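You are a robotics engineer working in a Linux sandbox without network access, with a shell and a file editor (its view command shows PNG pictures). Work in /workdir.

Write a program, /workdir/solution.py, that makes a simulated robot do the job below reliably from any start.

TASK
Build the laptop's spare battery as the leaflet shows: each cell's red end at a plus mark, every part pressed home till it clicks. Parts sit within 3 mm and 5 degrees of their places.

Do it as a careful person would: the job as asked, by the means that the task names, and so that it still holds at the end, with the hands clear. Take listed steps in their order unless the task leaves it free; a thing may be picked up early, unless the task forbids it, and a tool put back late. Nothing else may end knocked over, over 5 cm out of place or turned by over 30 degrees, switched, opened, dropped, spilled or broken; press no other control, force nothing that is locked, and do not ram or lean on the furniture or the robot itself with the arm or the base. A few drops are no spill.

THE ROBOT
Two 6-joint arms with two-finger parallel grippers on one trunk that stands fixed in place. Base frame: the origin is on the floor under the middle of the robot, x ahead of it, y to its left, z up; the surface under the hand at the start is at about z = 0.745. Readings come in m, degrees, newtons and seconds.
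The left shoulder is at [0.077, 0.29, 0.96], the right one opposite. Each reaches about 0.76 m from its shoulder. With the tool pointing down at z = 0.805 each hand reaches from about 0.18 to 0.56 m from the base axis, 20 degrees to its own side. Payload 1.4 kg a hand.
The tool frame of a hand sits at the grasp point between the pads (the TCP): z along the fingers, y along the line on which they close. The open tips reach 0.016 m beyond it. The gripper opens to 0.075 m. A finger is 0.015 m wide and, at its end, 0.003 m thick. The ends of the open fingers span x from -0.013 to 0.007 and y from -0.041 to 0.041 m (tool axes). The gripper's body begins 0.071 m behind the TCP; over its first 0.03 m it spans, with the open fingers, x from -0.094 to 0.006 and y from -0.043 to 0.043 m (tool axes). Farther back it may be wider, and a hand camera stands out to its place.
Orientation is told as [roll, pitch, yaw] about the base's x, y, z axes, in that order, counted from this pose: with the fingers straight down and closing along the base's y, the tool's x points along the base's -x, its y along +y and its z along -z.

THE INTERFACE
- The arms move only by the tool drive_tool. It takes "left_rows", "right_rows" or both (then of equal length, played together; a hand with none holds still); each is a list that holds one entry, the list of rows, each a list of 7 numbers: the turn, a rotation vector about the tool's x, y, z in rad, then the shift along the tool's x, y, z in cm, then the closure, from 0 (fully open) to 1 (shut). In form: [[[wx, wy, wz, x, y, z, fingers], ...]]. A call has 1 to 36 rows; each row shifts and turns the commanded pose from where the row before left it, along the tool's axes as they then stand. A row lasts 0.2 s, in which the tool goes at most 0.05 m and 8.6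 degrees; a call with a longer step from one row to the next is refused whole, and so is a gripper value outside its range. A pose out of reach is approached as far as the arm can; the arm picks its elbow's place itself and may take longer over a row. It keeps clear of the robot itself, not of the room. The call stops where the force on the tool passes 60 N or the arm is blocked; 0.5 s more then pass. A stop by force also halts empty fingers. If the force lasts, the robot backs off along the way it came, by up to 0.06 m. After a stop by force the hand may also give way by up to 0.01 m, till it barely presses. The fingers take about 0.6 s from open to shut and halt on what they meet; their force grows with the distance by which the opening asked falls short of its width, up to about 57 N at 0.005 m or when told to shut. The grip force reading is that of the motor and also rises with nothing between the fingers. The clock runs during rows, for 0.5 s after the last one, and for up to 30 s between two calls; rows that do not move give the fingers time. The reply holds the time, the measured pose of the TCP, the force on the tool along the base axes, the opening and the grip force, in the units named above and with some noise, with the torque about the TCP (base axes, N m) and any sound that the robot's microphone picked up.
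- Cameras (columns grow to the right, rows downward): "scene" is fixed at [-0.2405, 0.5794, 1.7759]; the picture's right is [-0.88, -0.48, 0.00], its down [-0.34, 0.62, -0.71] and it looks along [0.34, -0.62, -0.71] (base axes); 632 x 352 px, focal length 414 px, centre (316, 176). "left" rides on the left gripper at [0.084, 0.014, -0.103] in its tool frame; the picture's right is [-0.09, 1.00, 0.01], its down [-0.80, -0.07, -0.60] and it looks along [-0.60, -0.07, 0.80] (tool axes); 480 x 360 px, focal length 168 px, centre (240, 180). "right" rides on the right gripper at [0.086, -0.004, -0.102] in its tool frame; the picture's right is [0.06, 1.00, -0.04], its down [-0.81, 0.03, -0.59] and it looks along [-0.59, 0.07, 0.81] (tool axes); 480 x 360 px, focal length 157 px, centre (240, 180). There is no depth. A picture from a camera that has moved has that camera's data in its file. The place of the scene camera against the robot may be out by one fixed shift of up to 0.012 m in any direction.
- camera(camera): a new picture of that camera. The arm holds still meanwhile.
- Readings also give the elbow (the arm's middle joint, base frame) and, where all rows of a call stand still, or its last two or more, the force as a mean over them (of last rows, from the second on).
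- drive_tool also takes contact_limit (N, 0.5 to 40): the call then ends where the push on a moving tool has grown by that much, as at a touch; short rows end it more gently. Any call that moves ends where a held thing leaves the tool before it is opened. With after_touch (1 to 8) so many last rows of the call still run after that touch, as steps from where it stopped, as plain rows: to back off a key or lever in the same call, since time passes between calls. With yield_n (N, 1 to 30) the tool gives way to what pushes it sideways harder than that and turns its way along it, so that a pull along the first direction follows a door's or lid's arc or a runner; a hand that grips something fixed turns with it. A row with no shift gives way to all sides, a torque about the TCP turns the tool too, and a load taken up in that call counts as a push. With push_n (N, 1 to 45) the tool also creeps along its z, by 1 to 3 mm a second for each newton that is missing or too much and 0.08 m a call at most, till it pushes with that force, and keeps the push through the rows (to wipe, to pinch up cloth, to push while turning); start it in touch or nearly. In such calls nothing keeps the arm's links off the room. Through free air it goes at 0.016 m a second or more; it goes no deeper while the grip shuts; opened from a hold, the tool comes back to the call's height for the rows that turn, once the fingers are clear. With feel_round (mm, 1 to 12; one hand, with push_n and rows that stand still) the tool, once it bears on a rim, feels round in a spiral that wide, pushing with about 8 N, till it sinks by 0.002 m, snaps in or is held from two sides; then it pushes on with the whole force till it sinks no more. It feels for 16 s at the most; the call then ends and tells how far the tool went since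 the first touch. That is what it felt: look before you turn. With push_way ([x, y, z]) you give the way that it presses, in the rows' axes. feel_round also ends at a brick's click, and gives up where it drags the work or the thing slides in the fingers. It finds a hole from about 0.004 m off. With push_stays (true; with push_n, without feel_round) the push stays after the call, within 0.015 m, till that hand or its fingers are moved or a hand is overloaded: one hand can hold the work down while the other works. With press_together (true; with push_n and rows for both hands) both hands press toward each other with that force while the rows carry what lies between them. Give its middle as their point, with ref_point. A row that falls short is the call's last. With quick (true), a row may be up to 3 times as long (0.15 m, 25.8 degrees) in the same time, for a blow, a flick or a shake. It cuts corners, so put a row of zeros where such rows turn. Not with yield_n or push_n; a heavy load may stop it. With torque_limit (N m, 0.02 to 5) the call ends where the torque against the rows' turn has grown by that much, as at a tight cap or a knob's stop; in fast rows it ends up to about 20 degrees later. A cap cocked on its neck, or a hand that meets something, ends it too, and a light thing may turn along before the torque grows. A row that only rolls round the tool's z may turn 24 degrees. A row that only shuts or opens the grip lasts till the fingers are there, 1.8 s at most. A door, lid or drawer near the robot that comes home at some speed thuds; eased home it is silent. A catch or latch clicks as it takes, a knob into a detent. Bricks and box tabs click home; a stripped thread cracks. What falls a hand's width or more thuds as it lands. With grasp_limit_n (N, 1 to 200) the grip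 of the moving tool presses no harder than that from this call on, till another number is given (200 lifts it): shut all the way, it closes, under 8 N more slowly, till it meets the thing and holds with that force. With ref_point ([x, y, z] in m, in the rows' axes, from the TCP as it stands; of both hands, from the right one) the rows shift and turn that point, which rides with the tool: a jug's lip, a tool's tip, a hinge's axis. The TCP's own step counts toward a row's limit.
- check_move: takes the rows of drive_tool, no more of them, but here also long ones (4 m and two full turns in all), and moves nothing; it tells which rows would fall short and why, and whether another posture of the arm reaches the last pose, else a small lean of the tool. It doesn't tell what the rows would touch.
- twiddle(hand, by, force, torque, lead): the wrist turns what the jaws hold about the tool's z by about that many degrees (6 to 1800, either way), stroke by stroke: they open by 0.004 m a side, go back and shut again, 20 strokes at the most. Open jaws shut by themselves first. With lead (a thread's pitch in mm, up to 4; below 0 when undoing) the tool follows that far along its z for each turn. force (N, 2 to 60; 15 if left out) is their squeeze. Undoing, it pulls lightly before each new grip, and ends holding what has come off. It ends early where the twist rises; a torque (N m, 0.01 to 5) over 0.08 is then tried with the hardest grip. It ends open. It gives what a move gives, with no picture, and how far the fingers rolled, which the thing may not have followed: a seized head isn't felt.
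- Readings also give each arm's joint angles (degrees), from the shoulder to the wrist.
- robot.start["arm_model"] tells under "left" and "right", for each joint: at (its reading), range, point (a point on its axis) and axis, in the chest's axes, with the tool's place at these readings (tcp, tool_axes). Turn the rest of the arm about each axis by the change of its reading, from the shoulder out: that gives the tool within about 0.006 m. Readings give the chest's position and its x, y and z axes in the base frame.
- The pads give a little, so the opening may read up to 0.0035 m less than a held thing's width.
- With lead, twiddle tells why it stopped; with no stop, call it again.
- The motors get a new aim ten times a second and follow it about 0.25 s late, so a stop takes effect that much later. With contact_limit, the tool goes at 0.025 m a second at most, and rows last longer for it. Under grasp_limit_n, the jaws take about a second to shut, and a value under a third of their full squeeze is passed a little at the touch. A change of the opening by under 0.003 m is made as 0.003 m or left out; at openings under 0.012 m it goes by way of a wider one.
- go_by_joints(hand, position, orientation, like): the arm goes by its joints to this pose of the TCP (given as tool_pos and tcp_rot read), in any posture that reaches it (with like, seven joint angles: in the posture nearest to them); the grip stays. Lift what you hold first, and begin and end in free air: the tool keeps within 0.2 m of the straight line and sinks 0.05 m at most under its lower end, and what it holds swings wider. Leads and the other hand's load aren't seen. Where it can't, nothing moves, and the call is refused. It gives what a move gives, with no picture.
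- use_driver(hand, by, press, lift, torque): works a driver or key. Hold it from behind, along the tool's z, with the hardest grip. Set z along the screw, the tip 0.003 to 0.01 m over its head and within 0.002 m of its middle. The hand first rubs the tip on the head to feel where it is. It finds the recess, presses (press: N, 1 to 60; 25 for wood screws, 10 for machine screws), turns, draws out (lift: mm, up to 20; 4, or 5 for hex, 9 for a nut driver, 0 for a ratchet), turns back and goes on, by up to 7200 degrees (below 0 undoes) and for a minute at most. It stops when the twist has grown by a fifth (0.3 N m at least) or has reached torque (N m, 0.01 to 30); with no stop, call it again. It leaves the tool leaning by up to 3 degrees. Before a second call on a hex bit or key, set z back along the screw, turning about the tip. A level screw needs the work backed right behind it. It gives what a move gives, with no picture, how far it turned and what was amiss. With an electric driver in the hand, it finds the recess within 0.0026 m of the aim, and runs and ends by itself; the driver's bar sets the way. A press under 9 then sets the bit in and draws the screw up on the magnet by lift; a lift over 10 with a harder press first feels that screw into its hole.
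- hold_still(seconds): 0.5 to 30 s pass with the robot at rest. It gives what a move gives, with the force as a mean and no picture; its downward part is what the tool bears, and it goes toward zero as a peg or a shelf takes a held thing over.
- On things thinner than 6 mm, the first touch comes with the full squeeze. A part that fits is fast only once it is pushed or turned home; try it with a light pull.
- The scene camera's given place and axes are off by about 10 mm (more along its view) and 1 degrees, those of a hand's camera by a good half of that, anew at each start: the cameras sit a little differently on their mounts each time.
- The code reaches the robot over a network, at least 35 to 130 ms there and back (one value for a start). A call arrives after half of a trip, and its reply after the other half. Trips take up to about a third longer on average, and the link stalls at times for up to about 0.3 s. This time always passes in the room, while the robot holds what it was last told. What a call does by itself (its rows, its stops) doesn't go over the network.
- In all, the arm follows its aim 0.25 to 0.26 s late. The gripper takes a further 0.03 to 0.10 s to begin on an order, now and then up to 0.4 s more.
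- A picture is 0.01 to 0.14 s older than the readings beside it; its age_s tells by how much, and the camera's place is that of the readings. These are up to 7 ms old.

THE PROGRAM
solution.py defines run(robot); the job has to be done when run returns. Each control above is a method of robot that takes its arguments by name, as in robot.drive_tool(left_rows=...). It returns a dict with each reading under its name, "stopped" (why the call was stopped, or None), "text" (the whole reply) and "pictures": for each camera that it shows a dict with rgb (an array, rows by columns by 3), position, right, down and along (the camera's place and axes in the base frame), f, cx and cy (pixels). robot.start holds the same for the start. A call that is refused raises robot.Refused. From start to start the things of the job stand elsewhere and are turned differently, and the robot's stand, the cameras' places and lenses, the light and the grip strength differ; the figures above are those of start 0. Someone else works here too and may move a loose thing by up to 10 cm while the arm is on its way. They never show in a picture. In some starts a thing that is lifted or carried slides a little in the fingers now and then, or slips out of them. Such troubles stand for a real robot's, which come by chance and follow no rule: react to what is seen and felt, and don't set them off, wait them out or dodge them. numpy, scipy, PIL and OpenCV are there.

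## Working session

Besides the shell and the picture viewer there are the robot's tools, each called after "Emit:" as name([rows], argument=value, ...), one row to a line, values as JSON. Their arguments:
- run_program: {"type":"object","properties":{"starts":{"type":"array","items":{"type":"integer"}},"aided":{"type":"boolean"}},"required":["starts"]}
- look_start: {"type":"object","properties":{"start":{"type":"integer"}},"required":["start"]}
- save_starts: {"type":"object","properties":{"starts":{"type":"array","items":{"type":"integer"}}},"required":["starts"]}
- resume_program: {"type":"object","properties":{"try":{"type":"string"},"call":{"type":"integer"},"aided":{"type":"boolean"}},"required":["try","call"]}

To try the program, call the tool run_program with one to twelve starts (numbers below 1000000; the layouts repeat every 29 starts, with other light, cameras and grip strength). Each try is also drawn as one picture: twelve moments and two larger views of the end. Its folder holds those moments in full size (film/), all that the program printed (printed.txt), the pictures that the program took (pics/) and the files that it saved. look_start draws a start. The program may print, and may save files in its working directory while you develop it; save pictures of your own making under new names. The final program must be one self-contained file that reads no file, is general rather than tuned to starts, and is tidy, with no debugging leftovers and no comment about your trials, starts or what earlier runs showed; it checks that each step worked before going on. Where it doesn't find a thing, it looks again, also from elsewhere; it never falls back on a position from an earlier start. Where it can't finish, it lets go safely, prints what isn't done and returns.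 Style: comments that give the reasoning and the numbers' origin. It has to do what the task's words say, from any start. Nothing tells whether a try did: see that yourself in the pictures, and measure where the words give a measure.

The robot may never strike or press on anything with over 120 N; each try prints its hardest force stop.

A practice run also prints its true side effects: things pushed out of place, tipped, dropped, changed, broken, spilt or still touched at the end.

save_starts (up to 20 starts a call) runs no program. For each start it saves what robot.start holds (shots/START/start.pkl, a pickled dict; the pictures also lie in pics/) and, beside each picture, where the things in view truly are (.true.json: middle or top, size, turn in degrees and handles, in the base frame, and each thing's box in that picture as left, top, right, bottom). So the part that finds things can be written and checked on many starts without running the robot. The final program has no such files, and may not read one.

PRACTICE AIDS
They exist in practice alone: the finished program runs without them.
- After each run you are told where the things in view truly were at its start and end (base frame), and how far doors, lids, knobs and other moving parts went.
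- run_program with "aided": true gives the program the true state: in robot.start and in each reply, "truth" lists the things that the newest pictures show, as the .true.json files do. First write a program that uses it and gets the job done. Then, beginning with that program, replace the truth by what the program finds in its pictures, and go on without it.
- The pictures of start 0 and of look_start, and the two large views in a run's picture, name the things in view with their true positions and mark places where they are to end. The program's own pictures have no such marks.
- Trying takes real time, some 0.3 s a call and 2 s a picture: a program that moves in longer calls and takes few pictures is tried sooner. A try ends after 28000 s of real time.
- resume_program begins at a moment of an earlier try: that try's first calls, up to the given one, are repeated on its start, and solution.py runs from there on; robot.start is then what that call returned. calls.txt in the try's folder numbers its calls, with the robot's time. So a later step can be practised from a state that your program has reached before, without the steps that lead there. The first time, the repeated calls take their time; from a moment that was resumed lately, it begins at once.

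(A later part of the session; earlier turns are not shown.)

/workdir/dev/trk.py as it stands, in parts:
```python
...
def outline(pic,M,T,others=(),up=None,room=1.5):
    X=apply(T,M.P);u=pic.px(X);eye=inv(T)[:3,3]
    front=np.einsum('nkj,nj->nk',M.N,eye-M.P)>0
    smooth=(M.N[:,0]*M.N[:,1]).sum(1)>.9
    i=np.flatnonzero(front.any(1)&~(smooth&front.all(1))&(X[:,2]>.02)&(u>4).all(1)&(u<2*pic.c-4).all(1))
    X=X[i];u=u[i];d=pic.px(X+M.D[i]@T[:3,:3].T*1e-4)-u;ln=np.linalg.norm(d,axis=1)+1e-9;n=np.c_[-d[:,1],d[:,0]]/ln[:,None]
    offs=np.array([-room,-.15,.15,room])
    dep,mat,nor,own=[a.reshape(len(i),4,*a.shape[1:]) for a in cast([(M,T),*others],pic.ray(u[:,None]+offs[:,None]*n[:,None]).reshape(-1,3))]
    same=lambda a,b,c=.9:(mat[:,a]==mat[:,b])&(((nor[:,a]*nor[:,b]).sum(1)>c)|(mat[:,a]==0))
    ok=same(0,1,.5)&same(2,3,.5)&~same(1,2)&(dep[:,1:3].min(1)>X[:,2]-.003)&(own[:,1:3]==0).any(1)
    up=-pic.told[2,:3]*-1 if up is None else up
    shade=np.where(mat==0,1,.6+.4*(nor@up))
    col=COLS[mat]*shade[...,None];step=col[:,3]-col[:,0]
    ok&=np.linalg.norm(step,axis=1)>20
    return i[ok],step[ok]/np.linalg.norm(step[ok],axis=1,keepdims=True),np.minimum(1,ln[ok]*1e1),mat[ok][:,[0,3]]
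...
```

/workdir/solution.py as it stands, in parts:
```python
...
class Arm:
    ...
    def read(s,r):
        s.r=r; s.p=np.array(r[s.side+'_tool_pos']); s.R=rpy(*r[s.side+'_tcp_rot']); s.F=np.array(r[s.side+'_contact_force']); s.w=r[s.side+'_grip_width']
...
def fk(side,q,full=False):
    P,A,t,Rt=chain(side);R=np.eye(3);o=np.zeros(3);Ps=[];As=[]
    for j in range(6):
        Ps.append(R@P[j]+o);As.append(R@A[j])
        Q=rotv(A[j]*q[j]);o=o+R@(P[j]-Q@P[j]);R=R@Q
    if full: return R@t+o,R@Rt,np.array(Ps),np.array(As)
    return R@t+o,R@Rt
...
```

View /workdir/v/a.png

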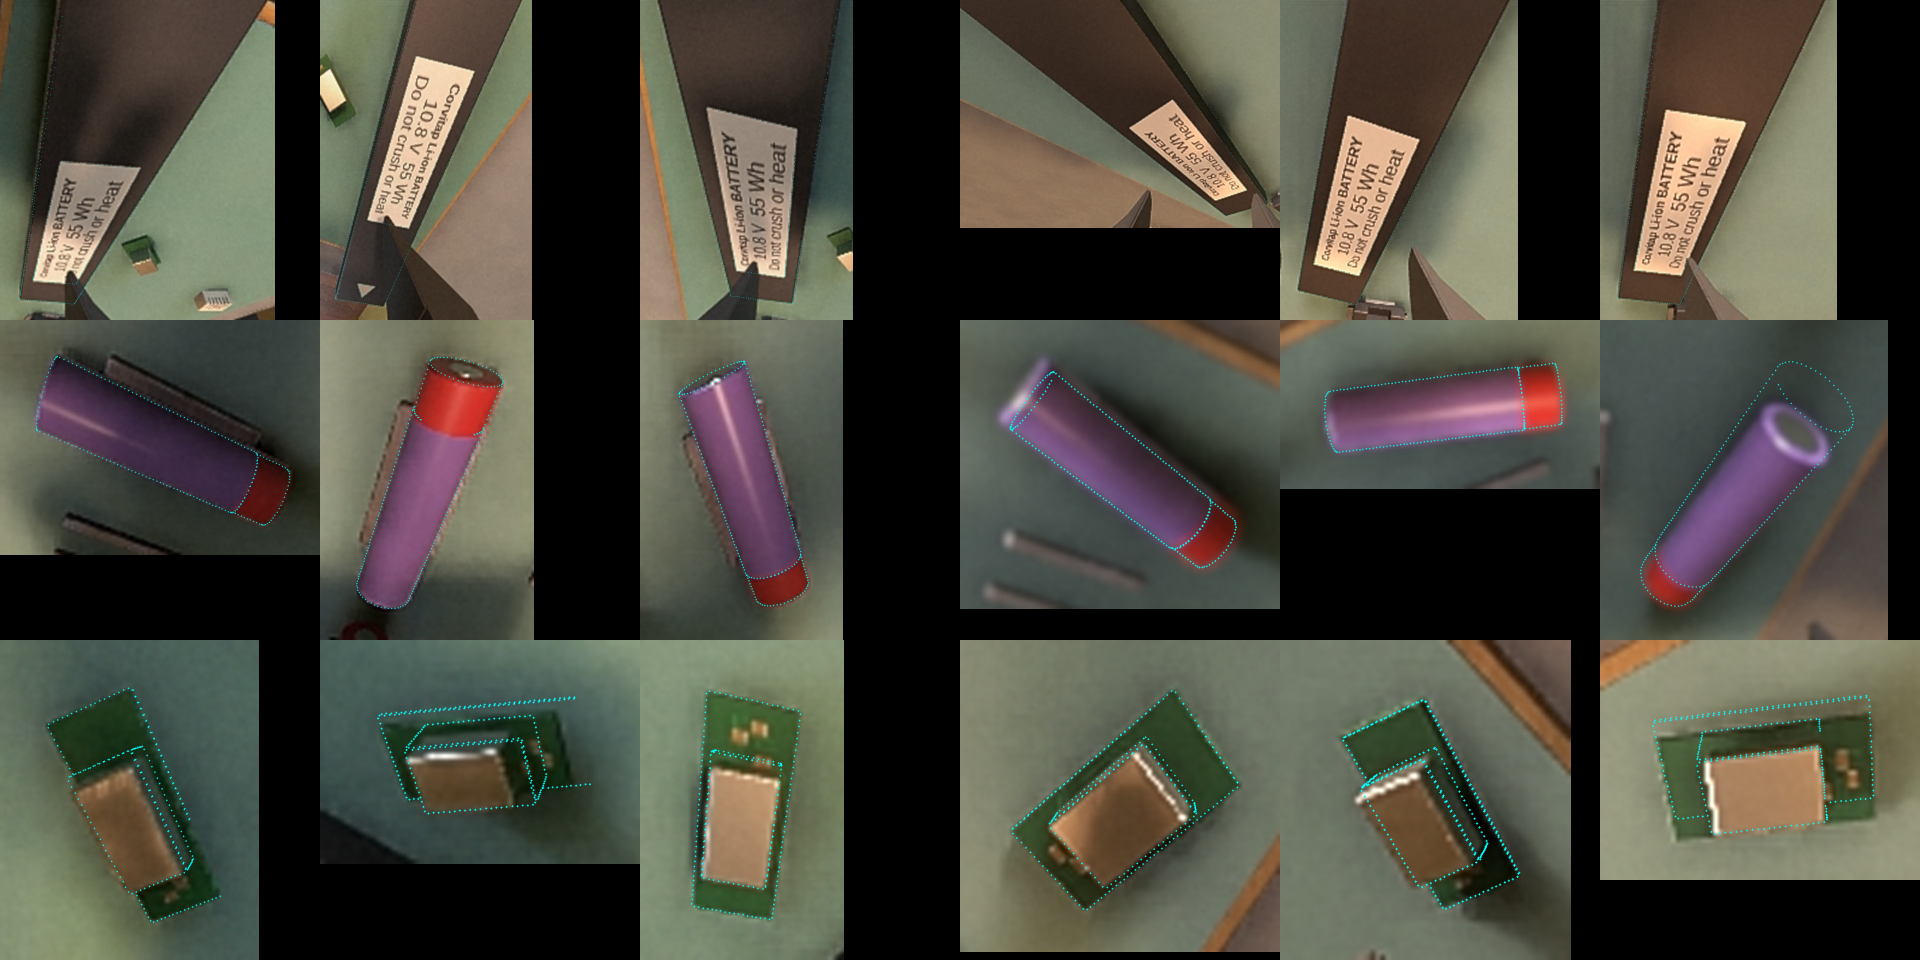

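```bash
mkdir -p /workdir/src && cd /workdir && cat > src/10_geometry.py <<'E'
"""Builds the six-cell laptop battery: two rows of cells, guard board, connector, lid.

The pockets leave about 0.5 mm of play, while the hands lie millimetres and degrees from where
they are read.  So the program first calibrates both arms against what the hand cameras see, then
places every part by fitting its outline and the shell's in one picture, and leaves the last
fraction of a millimetre to touch.  A part counts as done when it has clicked and is seen seated.

Poses are 4 x 4 matrices in the base frame, in metres and radians; shapes are given in mm.
"""
import itertools

import cv2
import numpy as np
from scipy.spatial import ConvexHull
from scipy.spatial.transform import Rotation

MM = 1e-3
DEG = np.pi / 180
X, Y, Z = np.eye(3)
norm = np.linalg.norm


class Trouble(Exception):
    """A step did not work out."""


# ---------------------------------------------------------------- geometry

def skew(v):
    return np.array([[0, -v[2], v[1]], [v[2], 0, -v[0]], [-v[1], v[0], 0]])


def frame(axes, origin):
    pose = np.eye(4)
    pose[:3, :3], pose[:3, 3] = axes, origin
    return pose


def shift(by):
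    return frame(np.eye(3), by)


def turn(vector):
    """The turn by a rotation vector, as a pose."""
    angle, k = norm(vector) + 1e-12, skew(vector)
    return frame(np.eye(3) + np.sin(angle) / angle * k + (1 - np.cos(angle)) / angle**2 * k @ k, 0)


def inverse(pose):
    return frame(pose[:3, :3].T, -pose[:3, :3].T @ pose[:3, 3])


def carry(pose, points):
    return np.asarray(points) @ pose[:3, :3].T + pose[:3, 3]


def turned(pose, vector):
    """The pose turned about its own origin by a rotation vector in base axes."""
    return frame(turn(vector)[:3, :3] @ pose[:3, :3], pose[:3, 3])


def stepped(pose, step):
    """The pose after a small step (turn, then shift) in its own axes."""
    return pose @ frame(turn(step[:3])[:3, :3], step[3:])


def step_between(a, b):
    change = inverse(a) @ b
    return np.r_[Rotation.from_matrix(change[:3, :3]).as_rotvec(), change[:3, 3]]


def adjoint(pose):
    """Takes a small step in the pose's axes to the same motion in its parent's."""
    axes = pose[:3, :3]
    return np.block([[axes, np.zeros((3, 3))], [skew(pose[:3, 3]) @ axes, axes]])


def doubt(pose, degrees, millimetres, axes=np.eye(4)):
    """Covariance of a step of the pose, from standard deviations about and along the given axes."""
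    root = np.kron(np.eye(2), pose[:3, :3].T @ axes[:3, :3])
    root = root * np.r_[np.ones(3) * degrees * DEG, np.ones(3) * millimetres * MM]
    return root @ root.T


def heading(vector):
    return np.arctan2(vector[1], vector[0])


def apart(a, b):
    """Level distance between two poses."""
    return norm(a[:2, 3] - b[:2, 3])


FINGERS_DOWN = frame(np.diag([-1, 1, -1]), 0)  # the tool at roll = pitch = yaw = 0


E
cat > src/20_shapes.py <<'E'
# ---------------------------------------------------------------- shapes
# All sizes were measured in close-up pictures and hold for a shell 248 mm long.  The whole kit
# is larger or smaller by one common factor, which the calibration finds.

# Each material has a key: the direction in RGB along which it stands out from those listed
# before it.  Keys of coloured materials nearly sum to zero, so shadows hardly affect them.  The
# can mirrors the room and may have any colour.
GROUND, CAN, BLACK, FINGER, TAB, WHITE, CREAM, SLOT, GREEN, GOLD, PURPLE, RED = range(12)
KEYS = np.array([(0, 0, 0), (0, 0, 0), (-.6, -1, -.75), (-1, -1, -1), (1, 1, 1), (1, 1, 1),
                 (1, .2, .3), (-1, -1, -1), (-1, 1, -.8), (1, .3, 0), (.5, -1, .6), (1, -.6, -.6)])
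KEYS /= norm(KEYS, axis=1, keepdims=True) + 1e-12

TAB_X = -122.6 + 69.2 * np.arange(4)  # the contact tabs; a cell lies between two of them
ROW_Y = 12.57
CELL_RADIUS = 9.1


def block(xs, ys, zs, material):
    return np.array(list(itertools.product(xs, ys, zs)), float), material


def about(middle, half):
    return middle - half, middle + half


def rod(xs, radius, material):
    angles = np.arange(24) * 15 * DEG
    return np.array([(x, radius * np.cos(a), radius * np.sin(a)) for x in xs for a in angles]), material


def cell_bays():
    """Middles of the cells' bays in the shell, in the leaflet's order: the far row comes first."""
    return [((a + b) / 2, y) for y in (ROW_Y, -ROW_Y) for a, b in zip(TAB_X, TAB_X[1:])]


def shell_solids(plus_ends=(1,) * 6):
    """Origin under its middle, x toward the connector.  plus_ends: where each bay's plus mark is."""
    wall, across, end = (0, 11), (-24, 24), TAB_X[3]
    black = [((-124, 124), (-24.9, 24.9), (0, 2.4)), ((-124, end), (-3.15, 3.15), wall),
             ((105.2, 107.7), across, wall), ((86.4, 105.2), (-20.4, 20.4), (0, 5.5)),
             ((122.6, 124), (-11.4, 11.4), (0, 4.7))]
    black += [(about(x, 1.5), across, wall) for x in TAB_X]
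    for xs, inner in (((-124, end), 22), ((end, 107.7), 20.4), ((107.7, 124), 11.4)):
        black += [(xs, (side * inner, side * 24.9), wall) for side in (1, -1)]
    solids = [block(*sizes, BLACK) for sizes in black]
    solids += [block(about(x, 1.6), about(y, 5.9), (11, 16.2), TAB) for x in TAB_X for y in (ROW_Y, -ROW_Y)]
    for (x, y), way in zip(cell_bays(), plus_ends):
        solids += [block(about(x + 24 * way, 6.2), about(y, 1.5), (2, 2.45), RED),
                   block(about(x + 24 * way, 1.5), about(y, 6.2), (2, 2.45), RED),
                   block(about(x - 25 * way, 5.2), about(y, 1.5), (2, 2.45), WHITE)]
    return solids


def cell_solids():
    """The parts have their origins in their middles, and the shell's axes once they are seated."""
    return [rod((-32.5, 22.3), CELL_RADIUS, PURPLE), rod((22.3, 32.5), CELL_RADIUS, RED)]


def guard_solids():
    pads = [block(about(x, 1), about(y, 1.4), (-6, -5.5), GOLD) for x, y in ((-2, 15), (2, 16))]
    return [block((-9, 9), (-20, 20), (-7.5, -5.8), GREEN), block((-6.5, 6.5), (-11, 11), (-5.8, 7.5), CAN), *pads]


def connector_solids():
    slots = [block((1, 7.2), about(y, .5), (-3, 8.9), SLOT) for y in 3 * np.arange(-2.5, 3)]
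    return [block((-7.15, 7.15), (-11, 11), (-8.85, 8.85), CREAM), *slots]


def lid_solids():
    arrow = [(x, y, z) for x, y in ((99.3, 9.4), (99.3, -9.4), (118.4, 0)) for z in (8, 8.8)]
    return [block((-126.75, 126.75), (-27.65, 27.65), (-8.7, 8.7), BLACK),
            block((-86, 25.8), (-18.5, 18.5), (8, 8.8), WHITE), (np.array(arrow), WHITE)]


# Sections of a finger in tool axes: z, x of the edge toward the camera, thickness, x of the other edge.
FINGER_SECTIONS = [(16.4, 3.6, 1.8, -4.6), (13, 7.6, 2, -8), (4, 6.3, 4.6, -16.2), (-8, 5.7, 6.9, -23.9),
                   (-22, 7.3, 10.8, -32.8), (-36, 6.6, 17.5, -41.7), (-50, 6.9, 23, -50.1)]


def finger_solids(opening):
    solids = []
    for side in (1, -1):
        rings = [[(near + 1, 0, z), (near, thick, z), (far + 1, 1.5, z), (far, 0, z)]
                 for z, near, thick, far in FINGER_SECTIONS]
        rings = (np.array(rings) + Y * opening / MM / 2) * (1, side, 1) + (.5, 0, -2.8)
        solids += [(np.vstack(pair), FINGER) for pair in zip(rings, rings[1:])]
    return solids


class Shape:
    """A union of convex solids, with sample points every `gap` mm along their edges."""

    def __init__(self, solids, scale=1., gap=1.):
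        self.solids, points, along, normals = [], [], [], []
        for corners, material in solids:
            hull = ConvexHull(corners)
            planes = hull.equations.round(5) + 0.
            self.solids.append((np.unique(planes, axis=0) * (1, 1, 1, scale * MM), corners * scale * MM, material))
            for (i, k), j in np.ndenumerate(hull.neighbors):
                a, b = corners[np.delete(hull.simplices[i], k)]
                if j > i and planes[i, :3] @ planes[j, :3] < .9999 and norm(b - a) > 1.5:
                    count = max(1, int(norm(b - a) / gap))
                    points += [a + (b - a) * (n + .5) / count for n in range(count)]
                    along += [(b - a) / norm(b - a)] * count
                    normals += [planes[[i, j], :3]] * count
        self.points, self.along, self.normals = np.array(points) * scale * MM, np.array(along), np.array(normals)
        self.low, self.high = self.points.min(0), self.points.max(0)
        self.corners = np.array(list(itertools.product(*zip(self.low, self.high))))
        self.scale, self.gap = scale, gap * MM


E
cat > src/30_vision.py <<'E'
# ---------------------------------------------------------------- fitting shapes to pictures

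class View:
    """One picture of a hand camera, with the arm's state when it was taken."""

    def __init__(self, arm, picture):
        self.arm, self.joints, self.play = arm, arm.joints, arm.play
        self.rgb, self.focal = picture['rgb'].astype('f4'), picture['f']
        self.centre = np.array([picture['cx'], picture['cy']]) - .5
        self.fingers = Shape(finger_solids(arm.opening))
        self.place()

    def place(self):
        """Take the poses of tool and camera from the arm's present calibration."""
        self.tool = self.arm.model.true_pose(self.joints, self.play)
        self.camera = self.tool @ self.arm.model.mount
        self.inward = inverse(self.camera)

    def pixels(self, points):
        seen = carry(self.inward, points)
        return seen[..., :2] / np.maximum(seen[..., 2:], MM) * self.focal + self.centre

    def rays(self, pixels):
        """Base directions through the pixels, of unit depth."""
        return (pixels - self.centre) / self.focal @ self.camera[:3, :2].T + self.camera[:3, 2]

    def inside(self, pixels):
        return (abs(pixels - self.centre) < self.centre - 4).all(-1)

    def colours(self, pixels, image=None):
        """Interpolated colours at a 2-D array of pixels."""
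        return cv2.remap(self.rgb if image is None else image, pixels.astype('f4'), None,
                         cv2.INTER_LINEAR, borderMode=cv2.BORDER_REPLICATE)

    def trace(self, scene, pixels):
        """Depth, material, normal and owner of what the pixels show of the (shape, pose) list."""
        flat = pixels.reshape(-1, 2)
        rays, (columns, rows) = self.rays(flat), flat.T.copy()
        depth, normal = np.full(len(flat), 9.), np.zeros((len(flat), 3))
        material, owner = np.full(len(flat), GROUND), np.full(len(flat), -1)
        for number, (shape, pose) in enumerate([*scene, (self.fingers, self.tool)]):
            eye = carry(inverse(pose), self.camera[:3, 3])
            for planes, corners, stuff in shape.solids:
                box = self.pixels(carry(pose, corners))
                low, high = box.min(0), box.max(0)
                i = np.flatnonzero((columns > low[0]) & (columns < high[0]) & (rows > low[1]) & (rows < high[1]))
                if len(i):
                    normals = planes[:, :3] @ pose[:3, :3].T
                    slope = rays[i] @ normals.T + 1e-12
                    meets = -(planes[:, :3] @ eye + planes[:, 3]) / slope
                    entries = np.where(slope < 0, meets, 0)
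                    entry = entries.max(1)
                    hit = (entry > 0) & (entry < np.minimum(np.where(slope > 0, meets, 9).min(1), depth[i]))
                    i = i[hit]
                    depth[i], material[i], owner[i] = entry[hit], stuff, number
                    normal[i] = normals[entries[hit].argmax(1)]
        return [a.reshape(pixels.shape[:-1] + a.shape[1:]) for a in (depth, material, normal, owner)]


class Outline:
    """The edge points of a shape that a view should show, and how the colour changes across each."""

    def __init__(self, view, shape, pose, others=()):
        self.view, self.pose = view, pose
        eye = carry(inverse(pose), view.camera[:3, 3])
        facing = np.einsum('nkj,nj->nk', shape.normals, eye - shape.points) > 0
        smooth = (shape.normals[:, 0] * shape.normals[:, 1]).sum(1) > .9
        pixels = view.pixels(carry(pose, shape.points))
        keep = facing.any(1) & ~(smooth & facing.all(1)) & view.inside(pixels)
        points, pixels = shape.points[keep], pixels[keep]
        along = view.pixels(carry(pose, points + shape.along[keep] * shape.gap)) - pixels
        spacing = norm(along, axis=1) + 1e-9
        across = along[:, ::-1] * (-1, 1) / spacing[:, None]

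        # An edge is of use if nothing hides it and no other edge runs within 1.5 px of it.
        probes = pixels + np.array([-1.5, -.15, .15, 1.5])[:, None, None] * across
        depth, material, normal, owner = view.trace([(shape, pose), *others], probes)
        alike = np.where(material[1:] == GROUND, 1, (normal[1:] * normal[:-1]).sum(2)) * (material[1:] == material[:-1])
        keep = (alike[0] > .5) & (alike[1] < .9) & (alike[2] > .5) & (owner[1:3] == 0).any(0)
        keep &= depth[1:3].min(0) > carry(view.inward @ pose, points)[:, 2] - 3 * MM

        # At a fold of the shell the upward face is the brighter; a fold of can or connector may go either way.
        before, after = material[1], material[2]
        change = KEYS[np.maximum(before, after)] * np.sign(after - before)[:, None]
        rise = normal[2, :, 2] - normal[1, :, 2]
        shaded = (before == after) & np.isin(before, (BLACK, TAB)) & (abs(rise) > .5)
        change[shaded] = KEYS[WHITE] * np.sign(rise[shaded, None])
        keep &= (before != after) | shaded | np.isin(before, (CAN, CREAM))
        keep &= (np.minimum(before, after) != BLACK) | (np.maximum(before, after) != FINGER)
        self.points, self.pixels, self.across, self.change = points[keep], pixels[keep], across[keep], change[keep]
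        self.weight = np.minimum(1, spacing[keep])  # no more than one vote to a pixel
        self.signed = self.change.any(1)
        self.usable = self.weight.sum() > 12

    def strength(self, slope):
        """How much colour slopes (..., point, RGB) look like the expected edges."""
        return np.where(self.signed, (slope * self.change).sum(-1), .6 * norm(slope, axis=-1))

    def scores(self, steps):
        """How well the picture bears the outline out after each of the steps, up to 1."""
        moved = self.points @ Rotation.from_rotvec(steps[:, :3]).as_matrix().transpose(0, 2, 1) + steps[:, None, 3:]
        pixels = self.view.pixels(carry(self.pose, moved))
        sides = [self.view.colours(pixels + side * self.across) for side in (1.5, -1.5)]
        strength = self.strength(sides[0] - sides[1])
        return strength / (abs(strength) + 15) @ self.weight / self.weight.sum()

    def thin_out(self, count):
        keep = np.random.default_rng(0).permutation(len(self.points))[:count]
        for name in ('points', 'pixels', 'across', 'change', 'weight', 'signed'):
            setattr(self, name, getattr(self, name)[keep])

    def edges(self, reach):
        """The picture's edge within `reach` px of each point, to a fraction of a pixel, and its weight."""
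        offsets = np.arange(-reach - 1.5, reach + 1.6, .5)
        line = self.pixels + offsets[:, None, None] * self.across
        profile = np.mean([self.view.colours(line + k * self.across[:, ::-1] * (1, -1)) for k in (-.8, 0, .8)], 0)
        slope = self.strength((profile[4:] + profile[3:-1] - profile[1:-3] - profile[:-4]) / 2)
        left, peak, right, offsets = slope[:-2], slope[1:-1], slope[2:], offsets[3:-3]
        merit = (peak > left) * (peak >= right) * (peak > 3) * np.sqrt(abs(peak))
        merit = merit * np.exp(-.7 * (offsets[:, None] / reach)**2)
        best = merit.argmax(0), np.arange(len(self.points))
        left, peak, right = left[best], peak[best], right[best]
        offset = offsets[best[0]] + np.clip(.25 * (left - right) / np.minimum(left - 2 * peak + right, -1e-6), -1, 1)
        return self.pixels + offset[:, None] * self.across, np.clip(peak / 20, 0, 1) * (merit[best] > 0) * self.weight


def seek(view, shape, pose, cov, others=(), tries=1500):
    """Coarse match: sample poses from the doubt, then ever closer round the best.  Gives (score, pose)."""
    outline = Outline(view, shape, pose, others)
    if not outline.usable:
        return 0, pose
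    outline.thin_out(160)
    random, root, best = np.random.default_rng(0), np.linalg.cholesky(cov), np.zeros((1, 6))
    for width, count in ((1, tries), (.35, tries // 3), (.15, tries // 4), (.06, tries // 6)):
        draws = np.vstack([best, best[np.arange(count) % len(best)] + width * random.normal(size=(count, 6))])
        scores = outline.scores(draws @ root.T) - .002 * (draws**2).sum(1)
        best = draws[np.argsort(-scores)[:6]]
    return scores.max(), stepped(pose, root @ best[0])


class Fit:
    """Fine match: the pose that lays the outline on the picture's edges, given a guess and its doubt.

    `share` is the part of the outline that was found, `information` what the picture alone tells.
    """

    EDGE_ERROR = 1.2  # px; edges are found to 0.3 px, but some 15 neighbours share each error

    def __init__(self, view, shape, guess, cov, others=(), first=None, reaches=(4, 3, 2, 1.5)):
        self.pose = guess if first is None else first
        self.share, self.cov, self.information = 0, cov, np.zeros((6, 6))
        trust = np.linalg.inv(cov)
        for reach in reaches:
            outline = Outline(view, shape, self.pose, others)
            if not outline.usable:
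                return
            edges, weight = outline.edges(reach)
            for _ in range(4):
                local = view.inward @ self.pose
                seen = carry(local, outline.points)
                miss = ((edges - view.pixels(carry(self.pose, outline.points))) * outline.across).sum(1)
                pull = np.c_[outline.across, -(outline.across * seen[:, :2]).sum(1) / seen[:, 2]]
                pull = pull * view.focal / seen[:, 2:] @ local[:3, :3]
                slope = np.c_[np.cross(outline.points, pull), pull]
                weighted = slope.T * weight / (1 + (miss / (.3 * reach))**2) / self.EDGE_ERROR**2
                self.information = weighted @ slope
                self.cov = np.linalg.inv(self.information + trust)
                self.pose = stepped(self.pose, self.cov @ (weighted @ miss + trust @ step_between(self.pose, guess)))
        self.share = outline.weight[(weight > 0) & (abs(miss) < .8)].sum() / outline.weight.sum()


def marks_match(view, shape, pose, mark, base, others=()):
    """Correlation of the picture with the marks (slots, pads, label) that the pose puts on the base material."""
    box = view.pixels(carry(pose, shape.corners))
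    low, high = np.clip([box.min(0), box.max(0) + 1], 0, 2 * view.centre).astype(int)
    if (high - low).min() < 4:
        return 0
    fine = np.dstack(np.meshgrid(*[np.arange(2 * a, 2 * b) / 2 - .25 for a, b in zip(low, high)]))
    _, material, normal, owner = view.trace([(shape, pose), *others], fine)
    expected = cv2.GaussianBlur(((material == mark) & (owner == 0)).astype('f4'), (0, 0), 1.5)
    seen = np.log(view.colours(fine) + 15) @ KEYS[mark]
    pairs = [np.zeros((2, 1))]
    for axis in pose[:3, :3].T:  # each face has its own brightness
        face = (abs(normal @ axis) > .9) & np.isin(material, (mark, base)) & (owner == 0)
        face = cv2.morphologyEx(face.astype('u1'), cv2.MORPH_CLOSE, np.ones((3, 3)))
        face = cv2.erode(face, np.ones((5, 5)), borderValue=0) > 0
        if face.any():
            pairs.append([a[face] - a[face].mean() for a in (expected, seen)])
    expected, seen = np.hstack(pairs)
    return expected @ seen / (norm(expected) + .5) / (norm(seen) + 1e-6)


E
cat > src/40_model.py <<'E'
# ---------------------------------------------------------------- arm model and calibration

class ArmModel:
    """Kinematics of one arm (lengths and ranges from its arm_model), with the errors of its readings."""

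    LIMITS = np.array([(-148, 173), (-88, 118), (25, 175), (-88, 88), (2, 178), (-118, 118)]) * DEG
    UPPER_ARM, FOREARM, ELBOW_KINK = .264, np.hypot(.06, .245), np.arctan2(.06, .245)
    # The unknown errors: the camera's mount (turn, shift), the joints' zeros, the sag of joints 4
    # and 5 per metre of the hand's overhang, and the play in joint 1.  Their usual values and spreads:
    USUAL = np.r_[np.zeros(12), 6 * DEG, 7 * DEG, -.1 * DEG]
    SPREAD = np.r_[[.4 * DEG] * 3, 3 * MM, 3 * MM, 6 * MM, np.array([1, .5, .5, 2.5, 2.5, 2.5, 3, 3, .07]) * DEG]

    def __init__(self, sign, told_mount):
        self.sign, self.told_mount, self.errors = sign, told_mount, self.USUAL.copy()
        self.base = np.array([.06, .3 * sign, .96])
        self.pivots = self.base + [(0, 0, 0), (.02, 0, 0), (.02, 0, .264), (-.04, 0, .509), (-.04, 0, .583), (-.04, 0, .583)]
        self.axes = np.array([-sign * Z, Y, Y, Y, -sign * X, Y])
        self.tool = frame(np.c_[X, sign * Z, -sign * Y], self.base + (.004, -.1664 * sign, .583))

    @property
    def mount(self):
        return stepped(self.told_mount, self.errors[:6])

    def forward(self, joints):
        """The tool's pose, and each joint's screw axis in the base frame."""
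        pose, screws = np.eye(4), []
        for pivot, axis, angle in zip(self.pivots, self.axes, joints):
            way = pose[:3, :3] @ axis
            screws.append([*way, *skew(carry(pose, pivot)) @ way])
            link = turn(axis * angle)
            link[:3, 3] = pivot - link[:3, :3] @ pivot
            pose = pose @ link
        return pose @ self.tool, np.array(screws).T

    def backward(self, pose):
        """The joint angles for a tool pose, elbow up; out of reach they lie beyond the limits."""
        wrist = carry(pose, (-.044, 0, -.1664)) - self.base
        swing = heading(wrist)
        x, y, z = (turn(-swing * Z) @ pose)[:3, :3].T
        pitch = np.arctan2(z[0], z[2]) % (2 * np.pi)
        link = np.array([np.sin(pitch), 0, np.cos(pitch)])
        out, up = norm(wrist[:2]) - .02 - .074 * link[0], wrist[2] - .074 * link[2]
        a, b = self.UPPER_ARM, self.FOREARM
        bend = np.arccos(np.clip((out**2 + up**2 - a**2 - b**2) / (2 * a * b), -1, 1))
        shoulder = np.arctan2(out, up) - np.arctan2(b * np.sin(bend), a + b * np.cos(bend))
        elbow = bend + self.ELBOW_KINK
        return np.array([-self.sign * swing, shoulder, elbow, pitch - shoulder - elbow,
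                         np.arccos(np.clip(-self.sign * z[1], -1, 1)), np.arctan2(-x @ link, self.sign * y @ link)])

    def error_terms(self, joints, play):
        """How each joint's true angle depends on the errors other than the mount's."""
        pose, screws = self.forward(joints)
        weight_at = carry(pose, (-.034, 0, -.123))  # about the middle of the hand's mass
        overhang = -(np.cross(screws[:3].T, weight_at)[:, 2] + screws[5])
        return np.c_[np.eye(6), np.diag(overhang)[:, 3:5], np.eye(6)[0] * play]

    def true_pose(self, joints, play):
        return self.forward(joints + self.error_terms(joints, play) @ self.errors[6:])[0]

    def joints_for(self, pose):
        """What the joints have to read for the tool to be truly at the pose."""
        joints = self.backward(pose)
        return joints - self.error_terms(joints - self.errors[6:12], 0) @ self.errors[6:]

    def margin(self, pose):
        """Degrees left to the nearest joint limit."""
        joints = self.backward(pose) - self.errors[6:12]
        return np.minimum(joints - self.LIMITS[:, 0], self.LIMITS[:, 1] - joints).min() / DEG

    def camera_slopes(self, view):
        """The motion of the view's camera, in the base frame, for a unit of each error."""
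        terms = self.error_terms(view.joints, view.play)
        return np.c_[adjoint(view.camera), self.forward(view.joints + terms @ self.errors[6:])[1] @ terms]


class Calibration:
    """Least squares over both arms' errors, the kit's scale, the board's height and the things seen.

    A thing at rest has to come out at the same place from whichever side and posture it is seen.
    """

    def __init__(self, models):
        self.models, self.scale, self.board = models, 1., .757  # the board is 12 mm thick, the table at 0.745
        self.sightings, self.finger_fits = [], {}

    def add(self, view, thing, fit):
        local = view.inward @ fit.pose
        local[:3, 3] /= thing.shape.scale
        self.sightings.append((view, thing, local, fit.information))

    def add_fingers(self, view, fit):
        self.finger_fits[view.arm.model] = view.inward @ fit.pose, fit.information

    def equations(self):
        """Yields (miss, its weight, its slopes by unknown, whether it may be plain wrong)."""
        yield np.array([self.scale - 1]), np.eye(1) / .05**2, {'scale': np.eye(1)}, False
        yield np.array([self.board - .757]), np.eye(1) / .01**2, {'board': np.eye(1)}, False
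        for model in self.models:
            yield model.errors - model.USUAL, np.diag(model.SPREAD**-2), {model: np.eye(15)}, False
        for model, (local, information) in self.finger_fits.items():
            slopes = {model: np.c_[adjoint(model.mount), np.zeros((6, 9))]}
            loose = np.linalg.inv(information + np.eye(6)) + doubt(np.eye(4), .3, .2)
            yield step_between(np.eye(4), model.mount @ local), np.linalg.inv(loose), slopes, True
        for view, thing, local, information in self.sightings:
            seen = view.camera @ frame(local[:3, :3], local[:3, 3] * self.scale)
            by_arm = adjoint(inverse(thing.pose)) @ view.arm.model.camera_slopes(view)
            slopes = {view.arm.model: by_arm, thing: -np.eye(6),
                      'scale': np.r_[0, 0, 0, local[:3, :3].T @ local[:3, 3]][:, None]}
            jitter = by_arm[:, 6:12] * .06 * DEG  # what the model leaves unexplained in each joint
            loose = np.linalg.inv(information + np.eye(6)) + jitter @ jitter.T
            yield step_between(thing.pose, seen), np.linalg.inv(loose), slopes, True
        for thing in self.things():  # most things lie level on the board, a few on its rails
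            up, foot = thing.pose[2, :3], thing.shape.low[2] / thing.shape.scale
            yield up[:2], np.eye(2) / (.3 * DEG)**2, {thing: np.c_[skew(up)[:2], np.zeros((2, 3))]}, True
            slopes = {thing: np.r_[0, 0, 0, up][None], 'board': -np.eye(1), 'scale': np.eye(1) * foot}
            spread = (4 if thing.kind == 'shell' else .4) * MM
            yield np.array([thing.pose[2, 3] + foot * self.scale - self.board]), np.eye(1) / spread**2, slopes, True

    def things(self):
        return list(dict.fromkeys(thing for _, thing, _, _ in self.sightings))

    def solve(self, rounds=3):
        sizes = {'scale': 1, 'board': 1, **{model: 15 for model in self.models}, **{t: 6 for t in self.things()}}
        ends = np.cumsum(list(sizes.values()))
        where = {key: slice(end - size, end) for (key, size), end in zip(sizes.items(), ends)}
        for _ in range(rounds):
            normal, pull = np.zeros((ends[-1], ends[-1])), np.zeros(ends[-1])
            for miss, weight, slopes, fallible in self.equations():
                slope = np.zeros((len(miss), ends[-1]))
                for key, part in slopes.items():
                    slope[:, where[key]] = part
                weight = weight / (1 + fallible * (miss @ weight @ miss) / (3 * len(miss)))
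                normal += slope.T @ weight @ slope
                pull -= slope.T @ weight @ miss
            step = np.linalg.solve(normal, pull)
            self.scale += step[0]
            self.board += step[1]
            for model in self.models:
                model.errors += step[where[model]]
            for thing in self.things():
                thing.pose = stepped(thing.pose, step[where[thing]])
            for view in {view for view, _, _, _ in self.sightings}:
                view.place()


E
cat > dev/build.sh <<'E'
#!/bin/bash
# usage: build.sh [extra files...]  -> lib.py (plain) and solution.py (with extras)
cd /workdir
cat src/*.py > dev/lib.py
cat src/*.py "$@" > solution.py
python3 -m py_compile solution.py
E
chmod +x dev/build.sh; dev/build.sh; python3 - <<'E'
from dev.lib import *
from dev import kin
import time
rng=np.random.default_rng(0)
for side,s in(('left',1),('right',-1)):
    m=ArmModel(s,np.eye(4));e=0
    for i in range(200):
        q=np.radians([rng.uniform(-60,80),rng.uniform(0,80),rng.uniform(40,140),0,rng.uniform(50,130),rng.uniform(-118,118)]);q[3]=np.pi+rng.uniform(-.7,.7)-q[1]-q[2]
        T=m.forward(q)[0];p,R=kin.fk(side,q);e=max(e,abs(T-frame(R,p)).max(),abs(m.backward(T)-q).max())
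    t=time.time();[m.margin(T) for i in range(1000)];t1=time.time();[m.true_pose(q,0) for i in range(1000)];print(e,t1-t,time.time()-t1)
for f in(shell_solids,cell_solids,guard_solids,connector_solids,lid_solids,lambda:finger_solids(.075)):
    t=time.time();s=Shape(f());print(len(s.points),time.time()-t)
E
grep -o "'text': .*" /dev/null; python3 - <<'E'
import pickle
L=pickle.load(open('/workdir/runs/007_start0/log.pkl','rb'))
print(L[3][5].keys());print(L[8][5]['text'])
for l in L:
    if l[5].get('stopped'): print(l[5]['stopped'])
E
```

```text
3.1415926535943255 0.03677940368652344 0.27973341941833496
3.141592656787048 0.0372622013092041 0.2781803607940674
7724 0.03585100173950195
1728 0.009456634521484375
460 0.003101825714111328
620 0.004299640655517578
2012 0.006205558776855469
2880 0.012676715850830078
dict_keys(['stopped', 'text', 'time', 'left_tool_pos', 'left_tcp_rot', 'left_contact_force', 'left_moment', 'left_grip_width', 'left_grasp_force', 'left_joint angles', 'left_elbow', 'right_tool_pos', 'right_tcp_rot', 'right_contact_force', 'right_moment', 'right_grip_width', 'right_grasp_force', 'right_joint angles', 'right_elbow', "left joints allow a turn about the tool's z of", 'chest position', 'chest axes', 'truth', 'pictures'])
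time: 14.3
left_tool_pos: [0.4063, 0.1869, 0.7904]
left_tcp_rot: [0.9, 0.3, -115.1]
left_contact_force: [0.6, -0.4, 0.5]
left_mean force: [-0.41, 0.08, 0.8]
left_moment: [0.03, -0.02, 0.02]
left_grip_width: 0.0
left_grasp_force: 44.0
left_joint angles: [25.2, 31.6, 0.0, 109.9, 37.6, 90.3, -90.0]
left_elbow: [0.203, 0.2331, 1.1849]
right_tool_pos: [0.2997, -0.4189, 0.9994]
right_tcp_rot: [-0.6, -0.1, -0.3]
right_contact_force: [0.2, 0.3, -0.5]
right_mean force: [0.04, 0.01, -0.12]
right_moment: [0.0, 0.01, -0.01]
right_grip_width: 0.0751
right_grasp_force: 0.1
right_joint angles: [-22.5, 7.6, 0.0, 92.1, 80.0, 90.6, -22.2]
right_elbow: [0.111, -0.3211, 1.222]
left joints allow a turn about the tool's z of: [20.0, -220.0]
chest position: [-0.0, 0.0002, 0.9599]
chest axes: [[1.0, 0.0, 0.0], [0.0, 1.0, 0.0], [0.0, 0.0, 1.0]]
stopped in row 8 (left hand): the force on the tool changed by as much as was asked; the commanded pose now lies on the row's line, as far along as the tool got
stopped in row 5 (left hand): the force on the tool passed its limit at 75 N (the readings are from after the stop); the commanded pose is now the measured one
stopped in row 2 (left hand): the force on the tool changed by as much as was asked; the commanded pose now lies on the row's line, as far along as the tool got
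stopped in row 3 (left hand): the force on the tool passed its limit at 91 N (the readings are from after the stop); the commanded pose is now the measured one
stopped in row 2 (left hand): the force on the tool changed by as much as was asked; the commanded pose now lies on the row's line, as far along as the tool got
```

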